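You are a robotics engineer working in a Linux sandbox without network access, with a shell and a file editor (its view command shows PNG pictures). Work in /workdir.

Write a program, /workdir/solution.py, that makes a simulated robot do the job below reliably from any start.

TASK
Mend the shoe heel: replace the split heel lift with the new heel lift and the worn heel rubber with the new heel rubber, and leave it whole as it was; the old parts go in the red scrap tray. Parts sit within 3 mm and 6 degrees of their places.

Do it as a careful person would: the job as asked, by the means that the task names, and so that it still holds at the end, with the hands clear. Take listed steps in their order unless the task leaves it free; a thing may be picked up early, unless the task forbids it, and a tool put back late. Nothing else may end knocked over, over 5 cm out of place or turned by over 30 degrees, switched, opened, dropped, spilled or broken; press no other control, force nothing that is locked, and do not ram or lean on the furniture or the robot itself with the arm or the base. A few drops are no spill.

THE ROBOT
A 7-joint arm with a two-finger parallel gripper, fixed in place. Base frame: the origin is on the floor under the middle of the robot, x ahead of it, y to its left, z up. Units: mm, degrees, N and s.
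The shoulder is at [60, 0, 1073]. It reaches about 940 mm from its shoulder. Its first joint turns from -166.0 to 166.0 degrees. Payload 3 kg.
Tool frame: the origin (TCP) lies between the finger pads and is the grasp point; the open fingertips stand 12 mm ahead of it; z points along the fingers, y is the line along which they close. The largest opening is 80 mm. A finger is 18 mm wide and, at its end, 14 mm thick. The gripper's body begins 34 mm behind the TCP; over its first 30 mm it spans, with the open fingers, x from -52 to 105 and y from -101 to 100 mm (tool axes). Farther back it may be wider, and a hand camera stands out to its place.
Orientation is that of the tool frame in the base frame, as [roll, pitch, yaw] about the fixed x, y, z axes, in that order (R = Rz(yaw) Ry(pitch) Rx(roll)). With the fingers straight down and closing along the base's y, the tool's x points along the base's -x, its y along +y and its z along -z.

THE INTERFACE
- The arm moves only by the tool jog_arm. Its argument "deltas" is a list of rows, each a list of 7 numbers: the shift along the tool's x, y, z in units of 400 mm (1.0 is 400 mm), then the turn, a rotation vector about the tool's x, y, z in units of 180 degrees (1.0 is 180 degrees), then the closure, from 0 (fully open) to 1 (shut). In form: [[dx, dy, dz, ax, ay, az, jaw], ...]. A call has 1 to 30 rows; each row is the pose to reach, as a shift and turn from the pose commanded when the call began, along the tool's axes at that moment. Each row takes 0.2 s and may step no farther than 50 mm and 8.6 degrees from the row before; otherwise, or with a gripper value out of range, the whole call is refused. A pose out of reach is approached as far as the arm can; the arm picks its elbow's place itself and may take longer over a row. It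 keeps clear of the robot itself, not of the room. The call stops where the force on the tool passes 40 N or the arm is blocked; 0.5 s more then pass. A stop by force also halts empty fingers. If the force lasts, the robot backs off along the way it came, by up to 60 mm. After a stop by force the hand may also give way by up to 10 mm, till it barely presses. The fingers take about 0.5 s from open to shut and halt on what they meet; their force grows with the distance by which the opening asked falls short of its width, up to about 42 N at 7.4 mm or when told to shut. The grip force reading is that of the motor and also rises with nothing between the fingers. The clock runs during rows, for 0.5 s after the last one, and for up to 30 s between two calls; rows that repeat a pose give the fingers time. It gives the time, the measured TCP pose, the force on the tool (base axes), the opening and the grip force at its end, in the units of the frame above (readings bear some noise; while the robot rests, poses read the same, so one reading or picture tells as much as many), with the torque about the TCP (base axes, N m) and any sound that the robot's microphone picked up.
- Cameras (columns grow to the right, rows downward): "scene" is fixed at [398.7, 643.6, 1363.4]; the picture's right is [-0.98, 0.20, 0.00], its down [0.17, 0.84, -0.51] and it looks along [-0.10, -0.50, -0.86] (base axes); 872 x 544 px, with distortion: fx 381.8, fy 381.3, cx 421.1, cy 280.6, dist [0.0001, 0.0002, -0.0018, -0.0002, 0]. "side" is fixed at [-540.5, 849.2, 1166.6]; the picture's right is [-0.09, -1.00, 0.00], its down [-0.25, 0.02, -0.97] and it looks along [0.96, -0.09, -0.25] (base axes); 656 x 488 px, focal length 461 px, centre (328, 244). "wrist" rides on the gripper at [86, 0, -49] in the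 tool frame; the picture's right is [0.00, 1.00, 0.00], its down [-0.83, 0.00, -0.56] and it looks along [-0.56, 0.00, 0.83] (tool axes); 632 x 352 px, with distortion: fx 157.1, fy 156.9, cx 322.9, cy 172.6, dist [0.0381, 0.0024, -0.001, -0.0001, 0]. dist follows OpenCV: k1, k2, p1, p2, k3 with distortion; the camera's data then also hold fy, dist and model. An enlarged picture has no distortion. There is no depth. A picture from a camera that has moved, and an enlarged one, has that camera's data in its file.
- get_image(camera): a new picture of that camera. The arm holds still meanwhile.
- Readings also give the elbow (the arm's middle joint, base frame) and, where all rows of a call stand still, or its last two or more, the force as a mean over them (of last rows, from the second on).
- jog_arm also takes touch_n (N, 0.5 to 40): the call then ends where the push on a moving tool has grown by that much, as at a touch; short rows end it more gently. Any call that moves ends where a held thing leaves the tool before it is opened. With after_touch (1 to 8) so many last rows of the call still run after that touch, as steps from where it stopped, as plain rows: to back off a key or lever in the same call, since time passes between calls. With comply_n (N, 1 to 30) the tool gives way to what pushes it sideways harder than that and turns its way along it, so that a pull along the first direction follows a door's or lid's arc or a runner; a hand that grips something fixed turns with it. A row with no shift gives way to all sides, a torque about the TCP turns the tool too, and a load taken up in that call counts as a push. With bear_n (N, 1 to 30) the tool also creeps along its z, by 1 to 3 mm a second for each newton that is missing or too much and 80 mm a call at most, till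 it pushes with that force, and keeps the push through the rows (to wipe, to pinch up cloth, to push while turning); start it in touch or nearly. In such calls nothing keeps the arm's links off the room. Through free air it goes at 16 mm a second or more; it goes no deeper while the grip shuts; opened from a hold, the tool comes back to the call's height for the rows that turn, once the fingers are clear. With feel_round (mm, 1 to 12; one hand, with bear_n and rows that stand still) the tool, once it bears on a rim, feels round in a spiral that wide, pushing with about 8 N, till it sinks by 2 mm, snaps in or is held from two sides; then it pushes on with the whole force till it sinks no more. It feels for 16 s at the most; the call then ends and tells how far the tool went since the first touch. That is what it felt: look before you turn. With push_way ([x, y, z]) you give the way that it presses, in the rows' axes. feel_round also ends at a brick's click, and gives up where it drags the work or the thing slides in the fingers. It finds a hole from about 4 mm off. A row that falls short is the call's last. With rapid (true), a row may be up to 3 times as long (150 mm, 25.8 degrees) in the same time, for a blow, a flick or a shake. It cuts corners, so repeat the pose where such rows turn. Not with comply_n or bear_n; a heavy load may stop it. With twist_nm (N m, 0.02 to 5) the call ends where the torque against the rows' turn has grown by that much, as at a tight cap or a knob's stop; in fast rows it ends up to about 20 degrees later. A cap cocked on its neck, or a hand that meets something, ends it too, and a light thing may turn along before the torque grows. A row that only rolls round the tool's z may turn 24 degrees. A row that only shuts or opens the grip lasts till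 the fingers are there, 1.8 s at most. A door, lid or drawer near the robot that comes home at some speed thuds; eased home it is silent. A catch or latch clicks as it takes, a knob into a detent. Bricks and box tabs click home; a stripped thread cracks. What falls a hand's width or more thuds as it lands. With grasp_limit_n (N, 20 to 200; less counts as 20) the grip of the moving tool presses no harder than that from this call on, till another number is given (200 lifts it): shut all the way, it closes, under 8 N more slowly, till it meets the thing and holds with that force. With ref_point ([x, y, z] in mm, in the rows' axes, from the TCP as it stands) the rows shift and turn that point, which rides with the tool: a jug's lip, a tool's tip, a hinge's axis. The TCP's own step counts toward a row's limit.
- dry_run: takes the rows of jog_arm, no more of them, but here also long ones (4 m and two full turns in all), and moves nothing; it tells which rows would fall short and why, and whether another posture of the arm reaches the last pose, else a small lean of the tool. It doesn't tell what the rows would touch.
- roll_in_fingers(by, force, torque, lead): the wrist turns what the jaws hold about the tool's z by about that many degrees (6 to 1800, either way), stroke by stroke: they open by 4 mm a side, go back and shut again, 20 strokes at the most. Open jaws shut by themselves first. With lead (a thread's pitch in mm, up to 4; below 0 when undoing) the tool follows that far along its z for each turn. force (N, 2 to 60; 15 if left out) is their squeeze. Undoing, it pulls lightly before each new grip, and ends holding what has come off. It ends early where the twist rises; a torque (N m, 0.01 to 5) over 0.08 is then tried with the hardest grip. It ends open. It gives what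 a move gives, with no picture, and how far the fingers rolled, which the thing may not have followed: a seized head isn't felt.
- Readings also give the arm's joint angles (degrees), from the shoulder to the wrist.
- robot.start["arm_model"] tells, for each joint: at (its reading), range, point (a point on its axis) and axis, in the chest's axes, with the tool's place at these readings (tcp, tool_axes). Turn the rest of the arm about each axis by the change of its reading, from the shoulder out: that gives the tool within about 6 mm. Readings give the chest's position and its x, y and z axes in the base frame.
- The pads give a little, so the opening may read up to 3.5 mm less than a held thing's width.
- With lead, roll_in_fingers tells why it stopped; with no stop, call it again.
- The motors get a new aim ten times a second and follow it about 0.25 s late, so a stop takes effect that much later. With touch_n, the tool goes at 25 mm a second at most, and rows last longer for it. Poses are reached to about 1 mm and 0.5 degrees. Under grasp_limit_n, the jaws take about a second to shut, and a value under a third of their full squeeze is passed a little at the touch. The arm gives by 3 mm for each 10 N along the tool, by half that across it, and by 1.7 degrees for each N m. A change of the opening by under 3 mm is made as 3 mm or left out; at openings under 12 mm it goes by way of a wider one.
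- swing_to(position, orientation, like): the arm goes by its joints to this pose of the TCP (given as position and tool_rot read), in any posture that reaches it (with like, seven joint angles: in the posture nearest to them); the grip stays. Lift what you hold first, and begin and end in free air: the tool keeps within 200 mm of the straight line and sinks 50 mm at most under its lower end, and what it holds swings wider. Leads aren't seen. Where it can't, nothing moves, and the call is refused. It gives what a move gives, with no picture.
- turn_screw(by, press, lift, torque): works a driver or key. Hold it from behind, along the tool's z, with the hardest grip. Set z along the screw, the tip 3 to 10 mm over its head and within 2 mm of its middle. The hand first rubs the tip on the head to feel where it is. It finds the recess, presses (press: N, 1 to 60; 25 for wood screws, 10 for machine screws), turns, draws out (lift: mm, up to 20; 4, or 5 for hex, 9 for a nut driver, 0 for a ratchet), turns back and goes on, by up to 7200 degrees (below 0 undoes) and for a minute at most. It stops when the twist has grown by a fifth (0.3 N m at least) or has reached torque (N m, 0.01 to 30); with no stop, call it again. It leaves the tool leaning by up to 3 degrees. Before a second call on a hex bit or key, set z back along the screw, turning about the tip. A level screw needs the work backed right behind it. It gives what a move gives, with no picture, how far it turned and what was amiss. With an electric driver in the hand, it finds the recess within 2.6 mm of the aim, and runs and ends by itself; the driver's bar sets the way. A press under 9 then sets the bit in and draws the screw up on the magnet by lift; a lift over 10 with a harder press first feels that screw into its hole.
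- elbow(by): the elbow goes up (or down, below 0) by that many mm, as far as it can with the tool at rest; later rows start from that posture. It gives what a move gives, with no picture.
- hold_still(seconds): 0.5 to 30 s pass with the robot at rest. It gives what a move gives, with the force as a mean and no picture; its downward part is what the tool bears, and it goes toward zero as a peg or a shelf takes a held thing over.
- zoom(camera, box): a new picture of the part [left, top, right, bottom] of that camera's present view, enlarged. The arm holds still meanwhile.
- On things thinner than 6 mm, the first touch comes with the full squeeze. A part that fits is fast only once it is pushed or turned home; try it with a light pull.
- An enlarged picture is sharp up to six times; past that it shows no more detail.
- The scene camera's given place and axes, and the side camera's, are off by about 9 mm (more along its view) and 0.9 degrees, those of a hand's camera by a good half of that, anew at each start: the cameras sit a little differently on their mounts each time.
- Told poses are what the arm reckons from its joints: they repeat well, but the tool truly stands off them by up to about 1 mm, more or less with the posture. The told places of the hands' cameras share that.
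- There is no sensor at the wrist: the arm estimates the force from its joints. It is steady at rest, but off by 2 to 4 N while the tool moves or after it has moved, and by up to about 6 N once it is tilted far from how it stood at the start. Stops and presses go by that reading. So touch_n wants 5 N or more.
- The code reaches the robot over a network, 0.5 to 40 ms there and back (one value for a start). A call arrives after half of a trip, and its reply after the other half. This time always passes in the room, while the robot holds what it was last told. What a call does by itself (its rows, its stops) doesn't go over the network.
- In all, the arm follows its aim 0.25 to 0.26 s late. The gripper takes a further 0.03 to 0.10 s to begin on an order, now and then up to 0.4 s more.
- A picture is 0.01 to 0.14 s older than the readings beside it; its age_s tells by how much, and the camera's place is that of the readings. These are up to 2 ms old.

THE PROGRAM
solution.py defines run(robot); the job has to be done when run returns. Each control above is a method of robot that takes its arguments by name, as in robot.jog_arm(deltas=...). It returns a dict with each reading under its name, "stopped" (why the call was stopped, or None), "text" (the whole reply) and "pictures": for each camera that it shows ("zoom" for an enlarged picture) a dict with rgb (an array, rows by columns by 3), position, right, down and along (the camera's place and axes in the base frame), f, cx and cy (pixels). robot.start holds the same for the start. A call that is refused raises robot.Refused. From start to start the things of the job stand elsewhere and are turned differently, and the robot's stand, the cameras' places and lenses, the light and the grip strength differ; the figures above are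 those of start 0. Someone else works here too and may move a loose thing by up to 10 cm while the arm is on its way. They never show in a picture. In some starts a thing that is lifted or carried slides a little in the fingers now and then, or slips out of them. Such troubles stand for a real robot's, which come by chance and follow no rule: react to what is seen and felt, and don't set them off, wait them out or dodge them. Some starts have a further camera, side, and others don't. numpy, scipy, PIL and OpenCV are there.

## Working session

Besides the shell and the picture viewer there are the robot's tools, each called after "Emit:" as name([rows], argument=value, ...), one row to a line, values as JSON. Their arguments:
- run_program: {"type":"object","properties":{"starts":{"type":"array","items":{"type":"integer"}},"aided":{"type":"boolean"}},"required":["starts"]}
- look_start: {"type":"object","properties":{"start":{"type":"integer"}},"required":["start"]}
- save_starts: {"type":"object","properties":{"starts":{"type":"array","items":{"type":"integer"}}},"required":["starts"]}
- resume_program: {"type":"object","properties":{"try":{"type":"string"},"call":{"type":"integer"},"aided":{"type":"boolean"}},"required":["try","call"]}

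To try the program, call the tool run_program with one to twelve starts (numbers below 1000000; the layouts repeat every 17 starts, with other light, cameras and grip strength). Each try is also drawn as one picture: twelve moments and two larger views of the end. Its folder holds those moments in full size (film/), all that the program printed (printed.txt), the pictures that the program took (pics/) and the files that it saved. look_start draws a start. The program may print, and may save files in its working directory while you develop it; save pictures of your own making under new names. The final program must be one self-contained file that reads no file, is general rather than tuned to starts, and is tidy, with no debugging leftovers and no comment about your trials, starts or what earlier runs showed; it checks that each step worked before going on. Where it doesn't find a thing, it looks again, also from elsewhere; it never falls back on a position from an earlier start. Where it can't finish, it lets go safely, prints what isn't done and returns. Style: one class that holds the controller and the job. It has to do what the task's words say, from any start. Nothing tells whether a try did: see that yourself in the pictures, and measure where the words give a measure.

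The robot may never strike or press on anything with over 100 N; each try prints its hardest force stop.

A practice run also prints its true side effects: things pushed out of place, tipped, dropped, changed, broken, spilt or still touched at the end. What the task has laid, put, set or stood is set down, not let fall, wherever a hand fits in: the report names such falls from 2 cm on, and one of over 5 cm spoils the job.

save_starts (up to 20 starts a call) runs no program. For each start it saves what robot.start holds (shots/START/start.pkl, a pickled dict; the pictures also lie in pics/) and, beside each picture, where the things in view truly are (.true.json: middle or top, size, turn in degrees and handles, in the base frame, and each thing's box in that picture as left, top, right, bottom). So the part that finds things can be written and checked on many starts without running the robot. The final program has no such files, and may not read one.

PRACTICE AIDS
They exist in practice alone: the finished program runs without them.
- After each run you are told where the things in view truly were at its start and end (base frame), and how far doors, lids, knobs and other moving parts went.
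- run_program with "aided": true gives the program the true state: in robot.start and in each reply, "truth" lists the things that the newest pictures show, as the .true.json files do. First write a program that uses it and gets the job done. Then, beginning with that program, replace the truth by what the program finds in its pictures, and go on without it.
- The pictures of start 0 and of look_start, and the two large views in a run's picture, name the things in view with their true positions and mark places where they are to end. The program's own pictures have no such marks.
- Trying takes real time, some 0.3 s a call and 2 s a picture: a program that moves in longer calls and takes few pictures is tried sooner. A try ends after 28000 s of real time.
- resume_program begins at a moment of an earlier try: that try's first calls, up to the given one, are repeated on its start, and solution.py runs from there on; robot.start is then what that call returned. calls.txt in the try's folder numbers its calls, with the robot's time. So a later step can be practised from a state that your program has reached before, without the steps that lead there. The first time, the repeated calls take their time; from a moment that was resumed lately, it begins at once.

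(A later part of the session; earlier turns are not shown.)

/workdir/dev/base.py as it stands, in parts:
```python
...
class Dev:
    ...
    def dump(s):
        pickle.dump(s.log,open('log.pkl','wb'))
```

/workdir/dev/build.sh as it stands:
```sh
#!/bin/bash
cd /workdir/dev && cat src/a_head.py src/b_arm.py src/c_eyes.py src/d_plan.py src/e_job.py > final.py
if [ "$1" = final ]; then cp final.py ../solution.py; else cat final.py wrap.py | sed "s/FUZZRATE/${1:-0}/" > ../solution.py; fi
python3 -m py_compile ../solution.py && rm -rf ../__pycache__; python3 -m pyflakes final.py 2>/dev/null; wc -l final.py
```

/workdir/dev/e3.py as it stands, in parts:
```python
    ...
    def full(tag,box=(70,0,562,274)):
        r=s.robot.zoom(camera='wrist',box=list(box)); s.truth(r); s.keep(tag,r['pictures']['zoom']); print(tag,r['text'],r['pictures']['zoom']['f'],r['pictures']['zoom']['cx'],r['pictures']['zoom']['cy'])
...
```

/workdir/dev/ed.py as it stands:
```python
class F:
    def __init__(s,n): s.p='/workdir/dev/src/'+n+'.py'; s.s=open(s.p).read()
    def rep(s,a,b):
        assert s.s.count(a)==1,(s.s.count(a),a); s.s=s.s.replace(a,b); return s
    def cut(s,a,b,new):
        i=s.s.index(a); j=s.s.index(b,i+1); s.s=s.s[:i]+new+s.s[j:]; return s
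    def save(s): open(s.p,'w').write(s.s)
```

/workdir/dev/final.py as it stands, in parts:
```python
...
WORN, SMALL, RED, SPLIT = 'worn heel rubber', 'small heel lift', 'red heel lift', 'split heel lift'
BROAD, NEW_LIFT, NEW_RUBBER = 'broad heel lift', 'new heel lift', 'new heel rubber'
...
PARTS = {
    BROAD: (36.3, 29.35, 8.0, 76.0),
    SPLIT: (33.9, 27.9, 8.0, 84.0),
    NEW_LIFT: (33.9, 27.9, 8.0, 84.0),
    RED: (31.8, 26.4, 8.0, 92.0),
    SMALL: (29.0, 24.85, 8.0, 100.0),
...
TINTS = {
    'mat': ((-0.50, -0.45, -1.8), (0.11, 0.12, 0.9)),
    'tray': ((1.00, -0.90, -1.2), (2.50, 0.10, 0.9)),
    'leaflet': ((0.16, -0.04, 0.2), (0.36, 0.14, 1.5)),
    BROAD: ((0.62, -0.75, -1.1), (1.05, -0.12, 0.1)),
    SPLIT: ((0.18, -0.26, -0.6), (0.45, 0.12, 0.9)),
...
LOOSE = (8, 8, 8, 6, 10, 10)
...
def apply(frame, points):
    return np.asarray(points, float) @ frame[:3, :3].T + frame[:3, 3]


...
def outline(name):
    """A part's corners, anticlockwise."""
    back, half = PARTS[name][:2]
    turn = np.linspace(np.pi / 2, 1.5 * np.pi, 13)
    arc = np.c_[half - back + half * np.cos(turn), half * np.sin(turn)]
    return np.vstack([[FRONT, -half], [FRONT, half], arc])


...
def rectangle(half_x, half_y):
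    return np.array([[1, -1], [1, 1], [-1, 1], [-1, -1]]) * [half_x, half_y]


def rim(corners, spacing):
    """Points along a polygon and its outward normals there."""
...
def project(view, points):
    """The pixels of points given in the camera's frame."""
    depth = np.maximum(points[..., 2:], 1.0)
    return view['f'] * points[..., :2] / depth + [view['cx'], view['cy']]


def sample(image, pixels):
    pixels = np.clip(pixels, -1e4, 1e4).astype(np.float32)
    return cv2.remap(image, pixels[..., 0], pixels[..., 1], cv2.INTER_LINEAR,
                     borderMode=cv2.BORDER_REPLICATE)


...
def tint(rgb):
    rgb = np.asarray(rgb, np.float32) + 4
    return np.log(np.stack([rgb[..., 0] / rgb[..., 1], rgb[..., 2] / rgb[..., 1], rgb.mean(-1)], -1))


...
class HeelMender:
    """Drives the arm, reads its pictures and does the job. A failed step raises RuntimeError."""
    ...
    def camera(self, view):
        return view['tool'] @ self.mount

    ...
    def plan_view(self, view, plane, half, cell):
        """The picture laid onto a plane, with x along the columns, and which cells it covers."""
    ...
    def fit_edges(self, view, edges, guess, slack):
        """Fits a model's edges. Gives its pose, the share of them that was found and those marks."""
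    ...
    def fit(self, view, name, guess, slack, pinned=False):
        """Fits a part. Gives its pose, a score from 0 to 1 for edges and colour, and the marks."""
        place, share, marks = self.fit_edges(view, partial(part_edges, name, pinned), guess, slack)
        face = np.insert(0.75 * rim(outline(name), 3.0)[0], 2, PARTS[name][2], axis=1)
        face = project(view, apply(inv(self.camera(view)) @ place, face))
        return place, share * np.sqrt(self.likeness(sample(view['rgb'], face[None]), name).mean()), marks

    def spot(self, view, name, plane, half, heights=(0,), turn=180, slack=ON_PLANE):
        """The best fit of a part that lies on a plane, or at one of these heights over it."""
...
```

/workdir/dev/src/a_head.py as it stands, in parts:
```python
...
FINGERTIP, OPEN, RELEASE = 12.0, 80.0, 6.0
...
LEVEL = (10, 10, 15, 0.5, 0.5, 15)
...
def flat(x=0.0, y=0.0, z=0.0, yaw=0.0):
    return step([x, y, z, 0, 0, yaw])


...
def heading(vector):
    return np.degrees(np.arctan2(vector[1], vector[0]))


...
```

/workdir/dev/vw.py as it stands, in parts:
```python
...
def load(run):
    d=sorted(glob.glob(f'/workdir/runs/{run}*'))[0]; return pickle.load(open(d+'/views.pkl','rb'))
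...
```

```bash
cd /workdir/dev; cat tints.py; cat > tints2.py <<'E'
import sys,glob,pickle
exec(open('/workdir/dev/final.py').read())
rows={}
for d in sorted(sum([glob.glob('/workdir/runs/%s*'%a) for a in sys.argv[1:]],[])):
    try: V=pickle.load(open(d+'/views.pkl','rb'))
    except Exception: continue
    per={};mat=None
    for v in V[7:]:
        rgb=cv2.GaussianBlur(v['raw'].astype(np.float32),(0,0),0.8);best={}
        for f in v.get('fits',[]):
            if f[2]>0.58 and (f[0] not in best or f[2]>best[f[0]][2]): best[f[0]]=f
        for name,P,score,mount,pinned,mt in best.values():
            if v['f']<300 and score<0.85: continue
            face=np.insert(0.75*rim(outline(name),3.0)[0],2,PARTS[name][2],axis=1)
            px=project(v,apply(inv(v['tool']@mount)@P,face));c=np.median(sample(rgb,px[None])[0],axis=0)
            per.setdefault(name,[]).append(np.r_[tint(c)-mt,c]);mat=mt
    if mat is None: continue
    key=d.split('_')[-1]
    if key in rows: continue
    rows[key]=1
    print('%-8s mat %5.2f %5.2f %3.0f|'%(key,mat[0],mat[1],np.exp(mat[2])),'|'.join(('%5.2f %5.2f %4.1f'%tuple(np.median(per[n],axis=0)[:3]) if n in per else ' '*16) for n in (WORN,SMALL,RED,SPLIT,NEW_LIFT,NEW_RUBBER)))
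E
echo "                            worn             small            red              split            newlift          rubber"; python3 tints2.py 007 008 010 011 012
```

```text
from vw import *
import collections
np.set_printoptions(precision=2,suppress=True,linewidth=170)
m=HeelMender.__new__(HeelMender)
S=collections.defaultdict(list)
for d in sorted(sum([glob.glob('/workdir/runs/%s*'%a) for a in sys.argv[1:]],[])):
    try: V=pickle.load(open(d+'/views.pkl','rb'))
    except Exception: continue
    for v in V:
        fs=[f for f in v.get('fits',[])]
        if not fs: continue
        v['rgb']=cv2.GaussianBlur(v['raw'].astype(np.float32),(0,0),0.8)
        for n in {f[0] for f in fs}:
            f=max((f for f in fs if f[0]==n),key=lambda f:f[2])
            if f[2]<0.3: continue
            m.mount=f[3];m.mat_tint=f[5]
            P,share,_=m.fit_edges(v,partial(part_edges,n,f[4]),f[1],LOOSE)
            if share<0.65: continue
            face=np.insert(0.75*rim(outline(n),3.0)[0],2,PARTS[n][2],axis=1);px=project(v,apply(inv(m.camera(v))@f[1],face))
            c=np.median(tint(sample(v['rgb'],px[None]))[0],0)-f[5]
            H=inv(v['heel'])@f[1] if v['heel'] is not None else f[1]
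            k='hand' if v['held']==n else 'heel' if H[2,3]>60 else 'tray' if H[0,3]>240 else 'mat'
            S[n,k].append([*c,share,f[2]])
    del V
for k in sorted(S):
    a=np.array(S[k]);print('%-17s %-4s %3d'%(*k,len(a)),a.min(0),a.max(0),TINTS[k[0]] if k[1]=='heel' else '')
                            worn             small            red              split            newlift          rubber
start1   mat -0.25 -0.05  69|  0.31 -0.02 -0.3| 0.37 -0.21  0.4| 1.47 -0.67 -0.3| 0.34 -0.05 -0.1| 0.58 -0.53  0.5| 0.13  0.31 -1.3
start2   mat -0.18 -0.09  82|  0.28 -0.03 -0.2| 0.30 -0.17  0.6| 1.25 -0.39 -0.4| 0.27 -0.03  0.1| 0.51 -0.51  0.3| 0.35  0.07 -1.7
start3   mat -0.24 -0.21  54|  0.33  0.02 -0.1| 0.37 -0.08  0.7| 1.37 -0.44 -0.1| 0.34  0.05  0.3| 0.57 -0.42  0.6| 0.41 -0.02 -1.6
start6   mat -0.19 -0.16  68|  0.32 -0.06 -0.2| 0.33 -0.15  0.7| 1.31 -0.42 -0.2| 0.30 -0.01  0.2| 0.54 -0.45  0.6| 0.33 -0.05 -1.5
start14  mat -0.17 -0.09  76|  0.29 -0.01 -0.3| 0.30 -0.16  0.6| 1.33 -0.52 -0.3| 0.31 -0.09 -0.1| 0.51 -0.48  0.4| 0.44  0.18 -1.7
start15  mat -0.29 -0.07  63|  0.34  0.01  0.1| 0.40 -0.17  0.7| 1.41 -0.39 -0.0| 0.35 -0.01  0.2| 0.58 -0.40  0.8| 0.14  0.26 -1.3
start5   mat -0.24 -0.11  70|  0.33 -0.04 -0.3| 0.34 -0.17  0.5| 1.33 -0.49 -0.4| 0.34 -0.10 -0.0| 0.56 -0.57  0.2|                
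start7   mat -0.22 -0.06  72|  0.31 -0.04 -0.3| 0.34 -0.19  0.6| 1.41 -0.50 -0.4| 0.35 -0.13 -0.3| 0.55 -0.61  0.3| 0.40  0.22 -1.9
start9   mat -0.19 -0.11  66|  0.30 -0.03 -0.3| 0.32 -0.16  0.6| 1.27 -0.42 -0.2| 0.31 -0.07 -0.0| 0.54 -0.65  0.3| 0.32  0.11 -1.4
start0   mat -0.17 -0.10  71|  0.32 -0.07 -0.3| 0.31 -0.18  0.4| 1.35 -0.69 -0.4| 0.27 -0.03  0.1| 0.51 -0.49  0.4| 0.36  0.07 -1.8
start11  mat -0.18 -0.13  70|  0.32 -0.07 -0.2| 0.33 -0.20  0.6| 1.29 -0.50 -0.3| 0.33 -0.13 -0.2| 0.53 -0.52  0.3| 0.38 -0.06 -1.6
start13  mat -0.16 -0.10  66|  0.37 -0.11 -0.4| 0.33 -0.25  0.3| 1.49 -0.72 -0.6| 0.29 -0.03  0.1| 0.56 -0.71  0.1| 0.52  0.06 -1.9
start22  mat -0.20 -0.11  64|  0.35 -0.10 -0.6| 0.33 -0.21  0.3| 1.38 -0.58 -0.5| 0.36 -0.19 -0.4| 0.56 -0.76  0.1| 0.34 -0.02 -1.9
start8   mat -0.26 -0.08  72|  0.33 -0.07 -0.3| 0.34 -0.19  0.4| 1.40 -0.58 -0.4| 0.29 -0.06 -0.2| 0.56 -0.58  0.2| 0.06  0.13 -1.9
start12  mat -0.10 -0.12  68|  0.41 -0.21 -0.7| 0.28 -0.15  0.7| 1.55 -0.95 -0.8| 0.35 -0.14 -0.3| 0.53 -0.69  0.2| 0.50  0.16 -1.5
start16  mat -0.13 -0.08  76|  0.29  0.01 -0.4| 0.29 -0.18  0.4| 1.40 -0.64 -0.4| 0.33 -0.09 -0.3| 0.49 -0.52  0.3| 0.40  0.21 -1.8
start19  mat -0.15 -0.11  71|  0.26 -0.03 -0.3| 0.28 -0.16  0.6| 1.30 -0.46 -0.5| 0.31 -0.11 -0.2| 0.50 -0.54  0.2| 0.38  0.08 -1.8
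start23  mat -0.19 -0.14  66|  0.26  0.04  0.2| 0.32 -0.13  0.8| 1.23 -0.31 -0.1| 0.30 -0.01  0.3| 0.51 -0.42  0.6| 0.21  0.03 -1.2
start4   mat -0.12 -0.09  83|  0.27 -0.14  0.7| 0.28 -0.17  0.5| 1.29 -0.50 -0.5| 0.29 -0.08 -0.3| 0.48 -0.50  0.3| 0.32  0.14 -1.7
```

```bash
cd /workdir/dev; grep -v '^ *#' ../runs/012_start4/log.txt | cut -c1-170 | grep -v 'spot.*0\.[0-3].\] ' | sed -n '/^SCRAP worn/,/^PARK small/p' | head -60; echo; grep -v '^ *#' ../runs/012_start4/log.txt | cut -c1-170 | grep -v 'spot.*0\.[0-3].\] '| grep -B45 'red heel lift could not' | head -50;  grep -B8 'does not go down' ../runs/012_start4/log.txt | head -12 | cut -c1-200
```

```text
SCRAP worn heel rubber
 PULL_OFF worn heel rubber
  uppermost v10 [small heel lift worn heel rubber] -> [worn heel rubber (-0.2 0.0 108.2 y0.0 p0.0 r-0.1)] 0.1s
  !! the worn heel rubber is not in the fingers
 !! the worn heel rubber is not in the fingers
BACK_OFF 
SCRAP worn heel rubber
 FIND_PART worn heel rubber
  FIND_ON_SHOE worn heel rubber
     truth worn rubber (-5.0 2.0 117.2 y-0.8 p0.0 r0.0)tilt7
   uppermost v11 [worn heel rubber small heel lift] -> [None None] 0.1s
   spot v12 worn heel rubber (80.0 -0.0 0.0 y-0.0 p0.0 r0.0) -> [(-2.9 1.4 111.3 y-0.8 p-0.7 r-7.5) 0.88] 1.3s
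 PICK_UP worn heel rubber
  plan_grasp worn heel rubber (-2.9 1.4 111.3 y-0.8 p-0.7 r-7.5) -> [(-1.1 4.0 124.2 y-6.8 p0.1 r7.5) 67.36] 0.2s
  spot v13 worn heel rubber (-2.9 1.4 111.3 y-0.8 p-0.7 r-7.5) -> [(-3.1 1.0 111.4 y-0.7 p-0.7 r-7.5) 0.88] 0.1s
  CHECK_LOAD 
     truth worn rubber (-4.3 2.7 187.2 y-0.8 p0.0 r0.0)tilt9
   fit v14 worn heel rubber (-4.0 1.1 181.4 y-0.7 p-0.7 r-7.6) -> [(-3.7 2.0 181.8 y-1.1 p-0.0 r-9.7) 0.75] 0.0s
   spot v14 worn heel rubber (-4.0 1.1 181.4 y-0.7 p-0.7 r-7.6) -> [(-3.7 2.0 181.8 y-1.1 p-0.0 r-9.7) 0.74] 0.4s
   spot v14 worn heel rubber (-3.1 0.9 181.1 y1.1 p11.1 r-8.9) -> [(-14.5 3.4 175.2 y0.8 p12.3 r-9.4) 0.42] 0.3s
   spot v14 worn heel rubber (-4.9 1.2 181.9 y-2.2 p-12.5 r-6.4) -> [(-3.7 2.0 181.8 y-1.1 p-0.0 r-9.7) 0.80] 0.2s
   load [-0.3, -0.2, 0.7, -1.8, -0.8, 5.4]
 FIND_TRAY 
  !! the worn heel rubber is not in the fingers
 !! the worn heel rubber is not in the fingers
BACK_OFF 
SCRAP worn heel rubber
 FIND_PART worn heel rubber
    truth worn rubber (243.4 -35.8 24.2 y27.2 p0.0 r0.0)tilt59
  spot v17 worn heel rubber (340.0 -20.0 0.0 y-0.0 p0.0 r0.0) -> [(243.5 -192.1 -0.0 y-29.9 p0.0 r0.0) 0.52] 1.1s
  spot v18 worn heel rubber (130.0 70.0 0.0 y-0.0 p0.0 r0.0) -> [(40.8 -9.9 8.0 y4.0 p-0.0 r0.0) 0.43] 1.1s
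  spot v19 worn heel rubber (60.0 -100.0 0.0 y-0.0 p0.0 r0.0) -> [(-45.7 46.1 -0.0 y0.5 p0.0 r-0.0) 0.60] 1.5s
  spot v20 worn heel rubber (-40.0 70.0 0.0 y-0.0 p0.0 r0.0) -> [(-101.8 10.2 -0.0 y-64.5 p-0.0 r0.0) 0.44] 1.0s
  FIND_ON_SHOE worn heel rubber
   uppermost v23 [worn heel rubber small heel lift] -> [small heel lift (0.0 0.0 100.6 y-0.0 p0.2 r-0.0)] 0.1s
   spot v24 worn heel rubber (80.0 -0.0 0.0 y-0.0 p0.0 r0.0) -> [(3.9 0.7 110.3 y-0.5 p-0.8 r1.4) 0.96] 1.0s
 PICK_UP worn heel rubber
  plan_grasp worn heel rubber (3.9 0.7 110.3 y-0.5 p-0.8 r1.4) -> [(5.7 -0.6 123.5 y5.5 p-0.6 r-1.5) 67.36] 0.2s
  spot v25 worn heel rubber (3.9 0.7 110.3 y-0.5 p-0.8 r1.4) -> [(5.4 1.2 110.3 y-0.8 p-1.0 r1.5) 0.60] 0.2s
  spot v25 worn heel rubber (3.9 0.7 110.3 y-0.5 p-0.8 r1.4) -> [(6.6 1.2 110.3 y-0.8 p-7.2 r2.0) 0.88] 0.1s
 PICK_UP worn heel rubber
  plan_grasp worn heel rubber (6.6 1.2 110.3 y-0.8 p-7.2 r2.0) -> [(9.9 -0.3 123.2 y5.3 p-7.0 r-2.7) 67.36] 0.2s
  spot v26 worn heel rubber (6.6 1.2 110.3 y-0.8 p-7.2 r2.0) -> [(8.1 1.3 110.1 y-0.9 p-7.3 r2.0) 0.86] 0.1s
  !! the worn heel rubber is not in the fingers
 !! the worn heel rubber is not in the fingers
BACK_OFF 
SCRAP worn heel rubber
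 FIND_PART worn heel rubber
  FIND_ON_SHOE worn heel rubber
   uppermost v27 [worn heel rubber small heel lift] -> [small heel lift (0.1 -0.0 100.8 y-0.0 p0.2 r-0.1)] 0.2s
   spot v28 worn heel rubber (80.0 -0.0 0.0 y-0.0 p0.0 r0.0) -> [(3.9 0.5 110.4 y-0.6 p-1.1 r1.5) 0.96] 0.8s
 PICK_UP worn heel rubber
  plan_grasp worn heel rubber (3.9 0.5 110.4 y-0.6 p-1.1 r1.5) -> [(5.7 0.1 123.6 y-0.6 p-1.1 r-1.5) 64.60] 0.2s
  spot v29 worn heel rubber (3.9 0.5 110.4 y-0.6 p-1.1 r1.5) -> [(5.3 0.8 110.4 y-0.6 p-1.2 r1.5) 0.57] 0.2s
  spot v29 worn heel rubber (3.9 0.5 110.4 y-0.6 p-1.1 r1.5) -> [(6.6 0.6 110.3 y-0.9 p-7.5 r1.8) 0.87] 0.1s
 PICK_UP worn heel rubber
  plan_grasp worn heel rubber (6.6 0.6 110.3 y-0.9 p-7.5 r1.8) -> [(9.9 -0.8 123.1 y5.2 p-7.3 r-2.5) 67.36] 0.2s
  spot v30 worn heel rubber (6.6 0.6 110.3 y-0.9 p-7.5 r1.8) -> [(8.2 1.2 110.1 y-0.9 p-7.5 r1.8) 0.80] 0.3s
  spot v30 worn heel rubber (6.6 0.6 110.3 y-0.9 p-7.5 r1.8) -> [(7.4 1.1 109.1 y-0.8 p-8.1 r1.8) 0.84] 0.3s
  !! the worn heel rubber is not in the fingers

REFIT red heel lift
 PUT_ON red heel lift
  FIND_PART red heel lift
   FIND_ON_SHOE red heel lift
      truth red lift (8.8 -60.9 10.2 y4.2 p0.0 r0.0)tilt14
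    uppermost v67 [red heel lift new heel lift] -> [new heel lift (0.1 -0.2 84.4 y0.0 p0.2 r-0.2)] 0.1s
   spot v69 red heel lift (-0.4 -0.2 0.0 y-0.0 p0.0 r0.0) -> [(13.5 -58.8 8.0 y4.4 p0.0 r0.0) 0.51] 1.2s
   spot v71 red heel lift (60.0 -100.0 0.0 y-0.0 p0.0 r0.0) -> [(12.9 -60.9 8.0 y5.4 p0.0 r0.0) 0.64] 1.2s
  PICK_UP red heel lift
   plan_grasp red heel lift (12.9 -60.9 8.0 y5.4 p0.0 r0.0) -> None 0.1s
   DRAG_OUT red heel lift
    plan_drag red heel lift (12.9 -60.9 8.0 y5.4 p0.0 r0.0) 5 -> [(-45.6 -82.2 30.7 y105.5 p25.0 r0.0) (-145.6 -82.6 30.7 y105.5 p25.0 r0.0)] 1.5s
  FIND_PART red heel lift
     truth red lift (-11.7 -64.5 10.2 y0.2 p0.0 r0.0)tilt13
   spot v72 red heel lift (-87.1 -61.4 0.0 y-0.0 p0.0 r0.0) -> [(-7.1 -66.2 -0.0 y2.6 p0.0 r-0.0) 0.45] 1.1s
   spot v75 red heel lift (60.0 -100.0 0.0 y-0.0 p0.0 r0.0) -> [(-6.7 -65.1 8.0 y-1.7 p0.0 r0.0) 0.61] 1.6s
  PICK_UP red heel lift
   plan_grasp red heel lift (-6.7 -65.1 8.0 y-1.7 p0.0 r0.0) -> None 0.1s
   DRAG_OUT red heel lift
    plan_drag red heel lift (-6.7 -65.1 8.0 y-1.7 p0.0 r0.0) 5 -> [(-60.5 -77.9 30.6 y98.3 p25.0 r0.0) (-157.2 -52.5 30.6 y98.3 p25.0 r0.0)] 1.8s
  FIND_PART red heel lift
     truth red lift (-54.2 -54.8 9.2 y-1.8 p0.0 r0.0)tilt11
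   spot v76 red heel lift (-103.5 -39.6 0.0 y-0.0 p0.0 r0.0) -> [(-50.7 -55.7 7.9 y-2.5 p-0.1 r0.1) 0.74] 1.2s
  PICK_UP red heel lift
   plan_grasp red heel lift (-50.7 -55.7 7.9 y-2.5 p-0.1 r0.1) -> None 0.1s
   DRAG_OUT red heel lift
    plan_drag red heel lift (-50.7 -55.7 7.9 y-2.5 p-0.1 r0.1) 5 -> [(-28.4 -97.8 27.8 y-142.5 p0.0 r0.1) (-105.8 -77.5 27.8 y-142.5 p0.0 r0.1)] 2.7s
  FIND_PART red heel lift
     truth red lift (-59.2 -54.1 4.2 y-1.8 p0.0 r0.0)
   spot v77 red heel lift (-128.1 -35.3 0.0 y-0.0 p0.0 r0.0) -> [(-54.6 -55.1 0.0 y-1.4 p-0.0 r-0.0) 0.53] 1.1s
   spot v78 red heel lift (-110.0 -50.0 0.0 y-0.0 p0.0 r0.0) -> [(-54.8 -55.1 0.0 y-1.5 p0.0 r-0.0) 0.83] 1.4s
  PICK_UP red heel lift
   plan_grasp red heel lift (-54.8 -55.1 0.0 y-1.5 p0.0 r-0.0) -> None 0.2s
   DRAG_OUT red heel lift
    plan_drag red heel lift (-54.8 -55.1 0.0 y-1.5 p0.0 r-0.0) 5 -> [(-98.4 -21.0 21.6 y-121.5 p-12.0 r-0.0) (-175.8 -0.6 21.6 y-121.5 p-12.0 r-0.0)] 3.6s
  FIND_PART red heel lift
     truth red lift (-135.6 -34.6 4.2 y-0.8 p0.0 r0.0)
   spot v79 red heel lift (-132.2 -34.7 0.0 y-0.0 p0.0 r0.0) -> [(-130.7 -35.6 0.0 y-1.4 p0.0 r-0.0) 0.76] 2.1s
  PICK_UP red heel lift
   plan_grasp red heel lift (-130.7 -35.6 0.0 y-1.4 p0.0 r-0.0) -> [(-130.9 -33.7 13.2 y-13.4 p0.0 r0.0) 76.57] 0.2s
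   spot v80 red heel lift (-130.7 -35.6 0.0 y-1.4 p0.0 r-0.0) -> [(-130.9 -35.2 -0.0 y-1.4 p0.3 r-0.0) 0.98] 0.1s
   CHECK_LOAD 
      truth red lift (-135.6 -34.6 74.2 y-1.8 p0.0 r0.0)
    fit v81 red heel lift (-131.3 -35.9 70.6 y-1.4 p0.2 r-0.2) -> [(-132.0 -34.5 69.7 y-1.6 p0.4 r-0.4) 0.95] 0.0s
    load [-0.8, -0.5, -0.6, -0.3, -0.0, 11.8]
  !! the red heel lift could not be picked up
 !! the red heel lift could not be picked up
   fit v100 new heel rubber (-0.3 -0.3 123.8 y0.0 p0.1 r0.1) -> [(-0.1 -0.2 124.0 y0.0 p0.1 r0.0) 0.93] 0.0s
   load [-0.5, 0.4, 0.1, -0.3, -0.3, -0.2]
    #413 t708 n2 (2.1 -0.2 132.6 y0.1 p-0.2 r-0.5) F [-0.4, 0.6, 2.4] w 45.2 g 42.7 
    #414 t709 n2 (2.0 -0.4 128.5 y0.1 p-0.7 r0.1) F [-0.4, 0.4, 1.5] w 46.4 g 44.8 
    #415 t712 n8 t=10.0 (1.5 -0.6 126.0 y0.5 p-0.3 r-0.3) F [-0.7, 0.4, 1.9] w 46.4 g 44.9 stopped in row 8: touch
    #416 t713 n5 t=10.0 (1.8 -0.5 126.0 y0.5 p-0.3 r-0.3) F [-0.7, -0.2, 1.6] w 46.4 g 45.1 stopped in row 5: touch
    #417 t730 n5 b=12 f=2.5 p=[0.0052359638314195805, 0.005235892058123137, 0.9999725846827563] (3.8 -1.7 126.0 y-0.4 p0.0 r-0.8) F [6.3, -3.5, 12.4] w 46.4 g 44.9 the tool went since the first touch:
    #418 t732 n6 (-0.1 -3.8 141.2 y0.3 p-0.5 r-0.4) F [0.1, 1.9, 1.1] w 46.4 g 44.6 
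  !! the new heel rubber does not go down to its seat
 !! the new heel rubber does not go down to its seat
--
   fit v102 new heel rubber (-0.1 -0.7 123.7 y0.2 p-0.0 r0.1) -> [(0.1 -0.7 123.9 y0.3 p0.3 r0.0) 0.86] 0.0s
```

```bash
cd /workdir/dev; grep -v '^ *#' ../runs/012_start4/log.txt | cut -c1-170 | grep -B22 -m1 'does not go down' | head -30; python3 vw.py 012_start4 94,96,100,15,17,67 2 3
```

```text
  PARK new heel rubber
   plan_parking  -> (-135.0 -10.0 0.0 y45.0 p0.0 r0.0) 0.4s
     truth new rubber (-188.0 -10.8 117.2 y-179.8 p0.0 r0.0)tilt180
   SET_DOWN (-135.0 -10.0 0.0 y45.0 p0.0 r0.0) 14
    CHECK_LOAD 
       truth new rubber (-137.1 -10.6 74.2 y45.2 p0.0 r0.0)tilt179
     fit v96 new heel rubber (-135.3 -10.3 70.2 y45.4 p-0.2 r0.3) -> [(-135.4 -10.5 70.4 y45.3 p-0.5 r0.1) 0.80] 0.0s
     load [3.7, 0.6, 1.1, 1.6, -0.1, -179.9]
  PICK_UP new heel rubber
   plan_grasp new heel rubber (-135.0 -10.0 0.0 y45.0 p0.0 r0.0) -> [(-133.9 -8.9 13.2 y45.0 p0.0 r0.0) 64.60] 0.1s
     truth new rubber (-136.4 -9.9 4.2 y45.2 p0.0 r0.0)tilt180
   spot v97 new heel rubber (-135.0 -10.0 0.0 y45.0 p0.0 r0.0) -> [(-134.8 -9.3 0.0 y45.3 p0.1 r-0.0) 0.94] 0.0s
   CHECK_LOAD 
      truth new rubber (-137.1 -10.6 74.2 y45.2 p0.0 r0.0)tilt180
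    fit v98 new heel rubber (-135.1 -10.2 69.5 y45.3 p0.0 r-0.1) -> [(-135.7 -10.4 69.0 y45.2 p0.4 r-0.4) 0.89] 0.0s
    load [-0.8, 0.4, -0.1, -0.3, -0.3, -0.2]
    truth new rubber (-45.3 -0.3 156.2 y0.2 p0.0 r0.0)tilt180
  fit_edges v99 pin_edges (-0.0 -0.0 0.0 y-0.0 p0.0 r0.0) -> [(-0.2 0.1 -0.0 y0.1 p0.0 r-0.0) 0.85] 0.0s
  CHECK_LOAD 
     truth new rubber (-1.4 -0.1 129.2 y0.2 p0.0 r0.0)tilt179
   fit v100 new heel rubber (-0.3 -0.3 123.8 y0.0 p0.1 r0.1) -> [(-0.1 -0.2 124.0 y0.0 p0.1 r0.0) 0.93] 0.0s
   load [-0.5, 0.4, 0.1, -0.3, -0.3, -0.2]
  !! the new heel rubber does not go down to its seat
```

View /workdir/v/a.png

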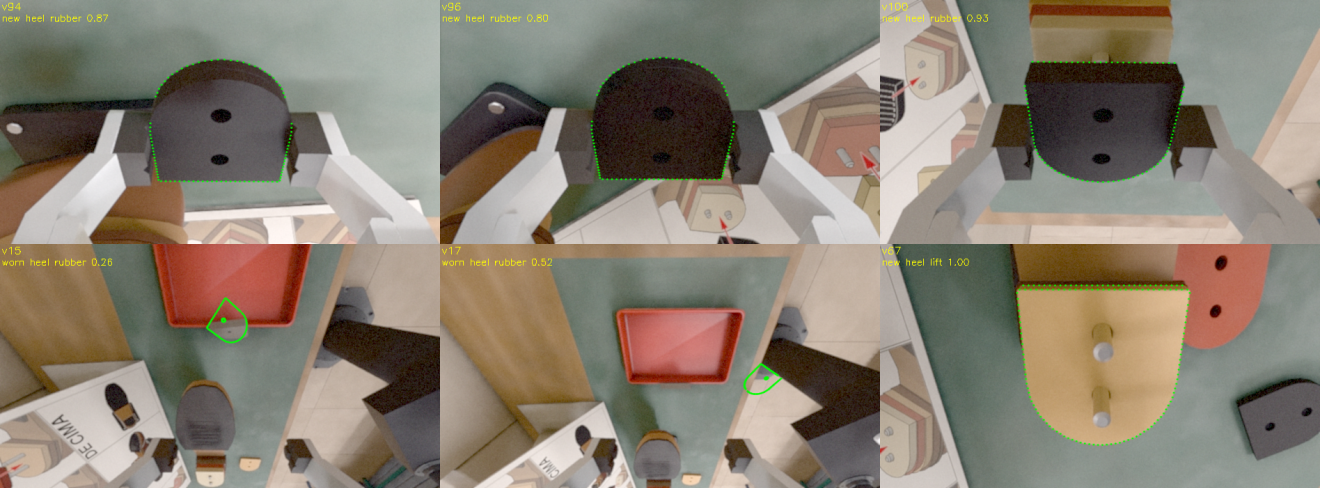

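```bash
cd /workdir/dev; grep -c 'tilt1[0-9][0-9]' ../runs/0{07,08,10,11,12}*/log.txt | grep -v ':0'; grep -B22 -A8 '#251 ' ../runs/012_start4/log.txt | grep -v 'spot.*0\.[0-3].\] ' | cut -c1-190; echo; for f in ../runs/0{07,08,10,11,12}*/log.txt; do grep -H -A14 'left the tool' $f | grep 'left the tool\|truth' | sed 's/.*runs.//; s/log.txt. *//; s/F \[.*w / w /' | cut -c1-150; done
```

```text
../runs/012_start16/log.txt:8
../runs/012_start4/log.txt:20
   #239 t382 n4 (-41.9 -0.2 164.8 y-0.2 p0.1 r-0.1) F [-0.5, -0.2, 0.5] w 69.0 g 0.0 
   truth new lift (-5.7 -0.1 88.2 y0.2 p0.0 r0.0)
 uppermost v59 [broad heel lift new heel lift] -> [new heel lift (0.0 -0.5 84.3 y-0.1 p0.1 r-0.1)] 0.1s
MAKE_HANDY new heel rubber
 PARK new heel rubber
  PICK_UP new heel rubber
   plan_grasp new heel rubber (-102.6 9.1 -0.0 y-64.5 p0.0 r-0.0) -> [(-108.4 11.2 13.2 y-46.5 p0.0 r0.0) 72.33] 0.2s
     #241 t384 n3 (-41.8 -0.2 164.6 y0.3 p0.0 r-0.1) F [-0.2, -0.7, -0.2] w 72.2 g 0.0 
     #242 t386 n9 (-108.4 11.0 83.5 y-46.7 p0.1 r0.1) F [0.3, 0.4, 1.9] w 72.2 g 0.0 
   spot v60 new heel rubber (-102.6 9.1 -0.0 y-64.5 p0.0 r-0.0) -> [(-102.5 10.2 -0.1 y-64.4 p0.2 r0.0) 0.87] 0.0s
     #244 t389 n12 t=10.0 (-108.5 12.1 25.1 y-46.6 p0.1 r0.1) F [-0.1, -0.1, 1.8] w 72.2 g 0.1 
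     #245 t391 n7 t=10.0 (-108.2 12.1 13.6 y-46.6 p0.1 r0.1) F [0.9, 1.4, 2.1] w 72.2 g 0.1 
     #246 t393 n3 (-108.1 12.0 13.8 y-46.6 p0.1 r0.0) F [0.9, 0.8, 2.5] w 45.2 g 38.4 
     #247 t396 n9 (-108.5 12.1 82.9 y-46.7 p0.1 r-0.0) F [0.3, 0.6, -0.1] w 45.2 g 38.7 
   CHECK_LOAD 
      truth new rubber (-104.7 7.9 74.2 y-59.8 p0.0 r0.0)
    fit v61 new heel rubber (-103.0 10.3 69.1 y-64.5 p0.2 r-0.1) -> [(-101.1 6.0 71.5 y-60.1 p2.8 r0.4) 0.93] 0.0s
    load [11.1, 1.3, 2.0, 0.2, -2.7, -13.5]
  plan_parking  -> (-105.0 -100.0 0.0 y-0.0 p0.0 r0.0) 0.4s
    #249 t398 n9 (-159.6 -99.9 125.4 y0.1 p0.2 r0.1) F [0.4, 0.2, 0.5] w 45.2 g 38.7 
    truth new rubber (-154.4 -99.1 116.2 y-13.8 p0.0 r0.0)
  SET_DOWN (-105.0 -100.0 0.0 y-0.0 p0.0 r0.0) 14
     #251 t400 n7 (-113.7 -103.6 82.4 y13.6 p-2.7 r0.0) F [-0.5, 0.8, 2.0] w 55.4 g 0.1 FUZZ DROP
   !! the new heel rubber is not in the fingers
  !! the new heel rubber is not in the fingers
 !! the new heel rubber is not in the fingers
BACK_OFF 
   #252 t402 n3 (-113.6 -103.5 82.4 y13.6 p-2.7 r0.0) F [-0.5, 0.8, 1.9] w 69.4 g 0.1 
   #253 t404 n9 (-113.0 -102.9 165.1 y13.6 p-2.8 r0.0) F [-0.4, 0.2, 0.4] w 69.4 g 0.0 
   #254 t406 n3 (-113.0 -102.8 165.0 y13.6 p-2.8 r0.0) F [-0.3, 0.3, 0.3] w 80.0 g 0.1 
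MAKE_HANDY new heel rubber

008_start14/#175 t292 n9 (-60.0 -102.1 84.4 y-89.7 p-0.1 r0.0)  w 9: the held thing left the tool
008_start5/#80 t126 n4 (-191.6 -10.4 63.6 y0.1 p-4.4 r-0.1)  w 4: the held thing left the tool
008_start5/truth red lift (-197.0 -21.5 4.4 y-1.9 p0.0 r0.0)
010_start14/#203 t339 n8 (-45.5 -2.5 162.9 y0.3 p-0.2 r0.2)  w 6: the held thing left the tool
010_start14/truth new rubber (-75.0 -29.9 3.9 y-3.9 p0.0 r0.0)
010_start9/#82 t141 n7 t=10.0 (-44.1 -102.8 29.0 y-89.9 p0.4 r-0.0)  w 7: the held thing left the tool
010_start9/truth red lift (-44.6 -94.9 3.9 y-90.1 p0.0 r0.0)
011_start9/#77 t130 n15 (-67.8 -100.7 100.5 y-54.4 p-0.0 r-0.3)  w 8: the held thing left the tool
011_start9/truth red lift (-76.4 -97.0 4.0 y-46.0 p0.0 r0.0)
012_start12/#245 t385 n10 (-153.1 -52.7 122.2 y0.3 p0.2 r-0.3)  w 4: the held thing left the tool
012_start12/truth red lift (-189.7 -78.4 4.0 y-12.9 p0.0 r0.0)
```

```bash
cd /workdir/dev; cat > collect.py <<'E'
# gathers median colours of well-fitted parts and of the mat/tray/leaflet into cols.pkl
from vw import *
import os
m=HeelMender.__new__(HeelMender);m.leaflet=None
D=pickle.load(open('cols.pkl','rb')) if os.path.exists('cols.pkl') else {}
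for d in sorted(sum([glob.glob('/workdir/runs/%s*'%a) for a in sys.argv[1:]],[])):
    if d in D: continue
    try: V=pickle.load(open(d+'/views.pkl','rb'))
    except Exception: continue
    S=[];mat=None
    for v in V[7:10]:
        if v['heel'] is None or not v.get('polys'): continue
        v['rgb']=cv2.GaussianBlur(v['raw'].astype(np.float32),(0,0),0.8);m.mount=v['polys'][0][3]
        im,seen,g=m.plan_view(v,v['heel'],(340,150),4);k=seen&(g[...,1]<-60)&(g[...,0]<200)&(g[...,0]>-200)
        if k.sum()>500: mat=np.median(im[k],0)
    if mat is None: continue
    for v in V[2:]:
        v['rgb']=cv2.GaussianBlur(v['raw'].astype(np.float32),(0,0),0.8);fs=v.get('fits',[])
        for c,P,s,mount in v.get('polys',[]):
            m.mount=mount
            if s>(0.95 if abs(c).max()>200 else 1.3):
                im,seen,g=m.plan_view(v,P,abs(c).max(0)-[8,4],3)
                if seen.sum()>100: S.append(('leaflet' if abs(c).max()>200 else 'tray','-',v['id'],im[seen][::max(1,seen.sum()//60)]))
        for n in {f[0] for f in fs}:
            f=max((f for f in fs if f[0]==n),key=lambda f:f[2])
            if f[2]<0.3 or v['heel'] is None: continue
            m.mount=f[3];P,share,_=m.fit_edges(v,partial(part_edges,n,f[4]),f[1],LOOSE)
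            if share<0.8: continue
            H=inv(v['heel'])@f[1];k='hand' if v['held']==n else 'heel' if H[2,3]>60 else 'tray' if H[0,3]>240 else 'mat'
            if k=='heel' and abs(H[2,3]-PARTS[n][3])>1.5 and v['id']>7: continue
            face=np.insert(0.75*rim(outline(n),3.0)[0],2,PARTS[n][2],axis=1);px=project(v,apply(inv(m.camera(v))@f[1],face))
            S.append((n,k,v['id'],sample(v['rgb'],px[None])[0]))
            if k=='mat':
                ring=np.insert(1.5*rim(outline(n),3.0)[0],2,0,axis=1);px=project(v,apply(inv(m.camera(v))@f[1],ring))
                S.append(('mat','-',v['id'],sample(v['rgb'],px[None])[0]))
        del v['rgb']
    D[d]=(mat,S);del V
pickle.dump(D,open('cols.pkl','wb'));print(len(D))
E
cat > colplot.py <<'E'
import pickle,collections,sys
exec(open('final.py').read())
np.set_printoptions(precision=2,suppress=True,linewidth=170)
D=pickle.load(open('cols.pkl','rb'));S=collections.defaultdict(list)
for d,(mat,L) in D.items():
    for n,k,i,px in L: S[n].append(np.percentile(tint(px)-tint(mat),[25,50,75],axis=0))
im=np.full((520,1320,3),255,np.uint8);C={'mat':(0,160,0),'tray':(0,0,255),'leaflet':(255,200,0),BROAD:(0,60,120),SPLIT:(200,0,200),NEW_LIFT:(0,160,255),RED:(80,80,200),SMALL:(0,210,210),WORN:(120,120,120),NEW_RUBBER:(0,0,0)}
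f=lambda x,y:(int(330+x*330),int(230-y*200));g=lambda L,y:(int(1120+L*110),int(230-y*200))
for n,a in S.items():
    a=np.array(a);print('%-17s %4d'%(n,len(a)),np.percentile(a[:,1],0.5,axis=0),np.percentile(a[:,1],99.5,axis=0),'| q',np.percentile(a[:,0],2,axis=0),np.percentile(a[:,2],98,axis=0))
    for r,b,L in a[:,1]: cv2.circle(im,f(r-0.5,b),1,C[n],-1);cv2.circle(im,g(L,b),1,C[n],-1)
    lo,hi=TINTS[n];cv2.rectangle(im,f(lo[0]-0.5,lo[1]),f(hi[0]-0.5,hi[1]),C[n]);cv2.rectangle(im,g(lo[2],lo[1]),g(hi[2],hi[1]),C[n])
cv2.imwrite('/workdir/v/a.png',im)
E
python3 collect.py 007 008 010 011 012; python3 - <<'E'
import sys;sys.path.insert(0,'/workdir/dev')
from ed import F
F('a_head').cut('def tint(','def red_patches','''def tint(rgb):
    """Redness, blueness and brightness as logarithms; shade is warm, and blueness allows for it."""
    red, green, blue = np.moveaxis(np.log(np.asarray(rgb, np.float32) + 4), -1, 0)
    brightness = np.log(np.mean(rgb, axis=-1) + 4)
    return np.stack([red - green, blue - green - 0.3 * brightness, brightness], -1)


''').save()
E
./build.sh 0; python3 colplot.py
```

```text
25
1207 final.py
worn heel rubber   226 [ 0.16 -0.38 -1.02] [0.44 0.43 0.83] | q [ 0.15 -0.18 -1.  ] [0.46 0.44 0.49]
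leaflet             60 [ 0.2  -0.23  0.57] [ 0.29 -0.09  0.99] | q [ 0.2  -0.22  0.39] [ 0.32 -0.09  1.02]
tray               299 [ 1.2  -0.21 -0.57] [1.77 0.04 0.39] | q [ 0.52 -0.42 -0.78] [2.15 0.08 0.34]
new heel rubber    223 [-0.06  0.29 -2.57] [ 0.62  0.91 -0.55] | q [-0.02  0.26 -2.5 ] [ 0.63  0.93 -0.63]
mat                298 [-0.13 -0.11 -0.65] [0.23 0.1  0.54] | q [-0.2  -0.12 -0.83] [0.28 0.14 0.48]
new heel lift      206 [ 0.43 -1.19 -0.2 ] [ 0.63 -0.49  1.  ] | q [ 0.43 -1.26 -0.23] [ 0.64 -0.49  0.96]
small heel lift    149 [ 0.28 -0.48  0.07] [ 0.42 -0.26  0.97] | q [ 0.28 -0.48 -0.07] [ 0.41 -0.25  1.01]
red heel lift      184 [ 1.17 -0.89 -0.78] [ 1.61 -0.15  0.36] | q [ 1.1  -0.98 -0.87] [ 1.66 -0.11  0.52]
split heel lift     82 [ 0.27 -0.19 -0.59] [0.42 0.01 0.5 ] | q [ 0.26 -0.23 -0.68] [0.46 0.01 0.55]
broad heel lift      9 [ 0.79 -0.5  -0.86] [ 0.95 -0.19 -0.28] | q [ 0.7  -0.61 -0.92] [ 0.97 -0.1  -0.1 ]
```

View /workdir/v/a.png

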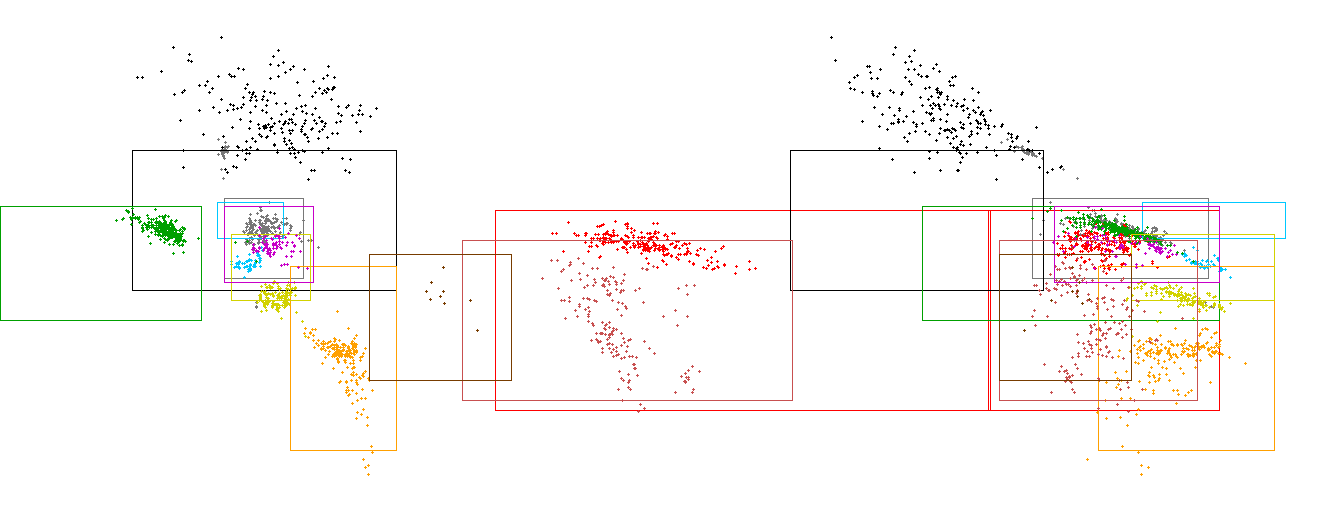

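```bash
cd /workdir/dev; cat > e4.py <<'E'
from ed import F
F('a_head').cut("# Ranges of log(red","# How far a fit",'''# Ranges of redness, blueness and brightness, less those of the mat.
TINTS = {
    'mat': ((-0.50, -0.25, -1.8), (0.11, 0.45, 0.9)),
    'tray': ((1.00, -0.60, -1.2), (2.50, 0.30, 0.9)),
    'leaflet': ((0.14, -0.30, 0.2), (0.36, -0.02, 1.5)),
    BROAD: ((0.66, -0.85, -1.4), (1.08, 0.00, 0.2)),
    SPLIT: ((0.20, -0.26, -1.0), (0.50, 0.12, 0.9)),
    NEW_LIFT: ((0.38, -1.45, -0.6), (0.72, -0.44, 1.4)),
    RED: ((1.00, -1.15, -1.3), (1.95, 0.00, 0.8)),
    SMALL: ((0.22, -0.58, -0.3), (0.46, -0.20, 1.4)),
    WORN: ((0.20, -0.18, -1.1), (0.48, 0.18, 0.7)),
    NEW_RUBBER: ((-0.20, 0.18, -3.2), (0.75, 1.20, -0.45)),
}

''').rep("FINGERTIP, OPEN, RELEASE = 12.0, 80.0, 6.0","FINGERTIP, OPEN, RELEASE, HOVER = 12.0, 80.0, 6.0, 42.0").save()
F('c_eyes').rep('''            return max((self.spot(view, name, place, (12, 12), turn=7.5, slack=slack)
                        for _, place in found[:4]), key=lambda fit: fit[1])
''','''            pixels = [project(view, (inv(self.camera(view)) @ place)[:3, 3]) for _, place in found]
            places = [place for k, (_, place) in enumerate(found)
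                      if sum(norm(pixels[k] - pixel) < 15 for pixel in pixels[:k]) < 2]
            return max((self.spot(view, name, place, (12, 12), turn=7.5, slack=slack)
                        for place in places[:8]), key=lambda fit: fit[1])
''').save()
E
python3 e4.py; ./build.sh 0; cat > t15.py <<'E'
from vw import *
import time,re
m=HeelMender.__new__(HeelMender);m.leaflet=None
for d in sorted(sum([glob.glob('/workdir/runs/%s*'%a) for a in sys.argv[1:]],[])):
    try: V=pickle.load(open(d+'/views.pkl','rb'))
    except Exception: continue
    v=V[1];del V;L=open(d+'/log.txt').read();g=re.search(r'spot v1 worn heel rubber \((\S+) (\S+) (\S+) y(\S+)',L)
    if not g: continue
    f=v['fits'][0];m.mount=f[3];v['rgb']=cv2.GaussianBlur(v['raw'].astype(np.float32),(0,0),0.8);mt=f[5].copy()
    if d<'/workdir/runs/013': mt[1]-=0.3*mt[2]
    m.mat_tint=mt;plane=flat(*map(float,g.groups()));t=time.time()
    P,s,_=m.spot(v,WORN,plane,(190,330),range(-45,46,15),slack=LEVEL)
    print(d[14:],np.round(P[:3,3]),'%.0f dz %.0f score %.2f  %.0fs'%(heading(P[:,0]),P[2,3]-plane[2,3],s,time.time()-t),flush=True)
E
export OMP_NUM_THREADS=1 OPENBLAS_NUM_THREADS=1; python3 t15.py 007 008 010 > o0.txt & python3 t15.py 011 012 > o1.txt; wait; cat o0.txt o1.txt
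```

```text
1210 final.py
007_start1 [412. 558. 840.] -45 dz 11 score 0.95  6s
007_start2 [406. 480. 868.] -45 dz 23 score 0.81  5s
007_start3 [350. 474. 878.] -46 dz -16 score 0.87  6s
007_start6 [346. 491. 847.] -46 dz 11 score 0.88  6s
008_start1 [412. 558. 841.] -45 dz 12 score 0.95  5s
008_start14 [450. 526. 842.] -45 dz 22 score 0.91  5s
008_start15 [311. 458. 853.] -44 dz -2 score 0.97  5s
008_start5 [305. 603. 856.] -45 dz -20 score 0.89  5s
008_start7 [417. 625. 840.] -44 dz 17 score 1.00  6s
008_start9 [391. 462. 836.] -45 dz -24 score 0.93  5s
010_start14 [450. 527. 841.] -45 dz 21 score 0.89  5s
010_start3 [345. 493. 857.] -45 dz -37 score 0.85  5s
010_start5 [305. 603. 857.] -45 dz -19 score 0.96  4s
010_start9 [391. 461. 838.] -45 dz -23 score 0.95  5s
011_start0 [415. 630. 845.] -45 dz 0 score 0.96  6s
011_start11 [382. 460. 850.] -45 dz -9 score 0.87  5s
011_start13 [451. 594. 845.] -45 dz 20 score 0.89  5s
011_start22 [311. 599. 852.] -45 dz -9 score 0.96  5s
011_start8 [448. 591. 853.] -45 dz 39 score 0.85  5s
011_start9 [391. 462. 836.] -46 dz -24 score 0.95  4s
012_start10 [372. 448. 855.] -45 dz 3 score 0.91  6s
012_start12 [274. 557. 850.] -45 dz -19 score 0.88  5s
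012_start16 [385. 602. 833.] -45 dz 9 score 0.87  6s
012_start19 [414. 489. 843.] -46 dz -11 score 0.75  5s
012_start23 [337. 491. 845.] -45 dz 11 score 0.89  6s
012_start4 [363. 525. 857.] -45 dz 3 score 0.89  5s
```

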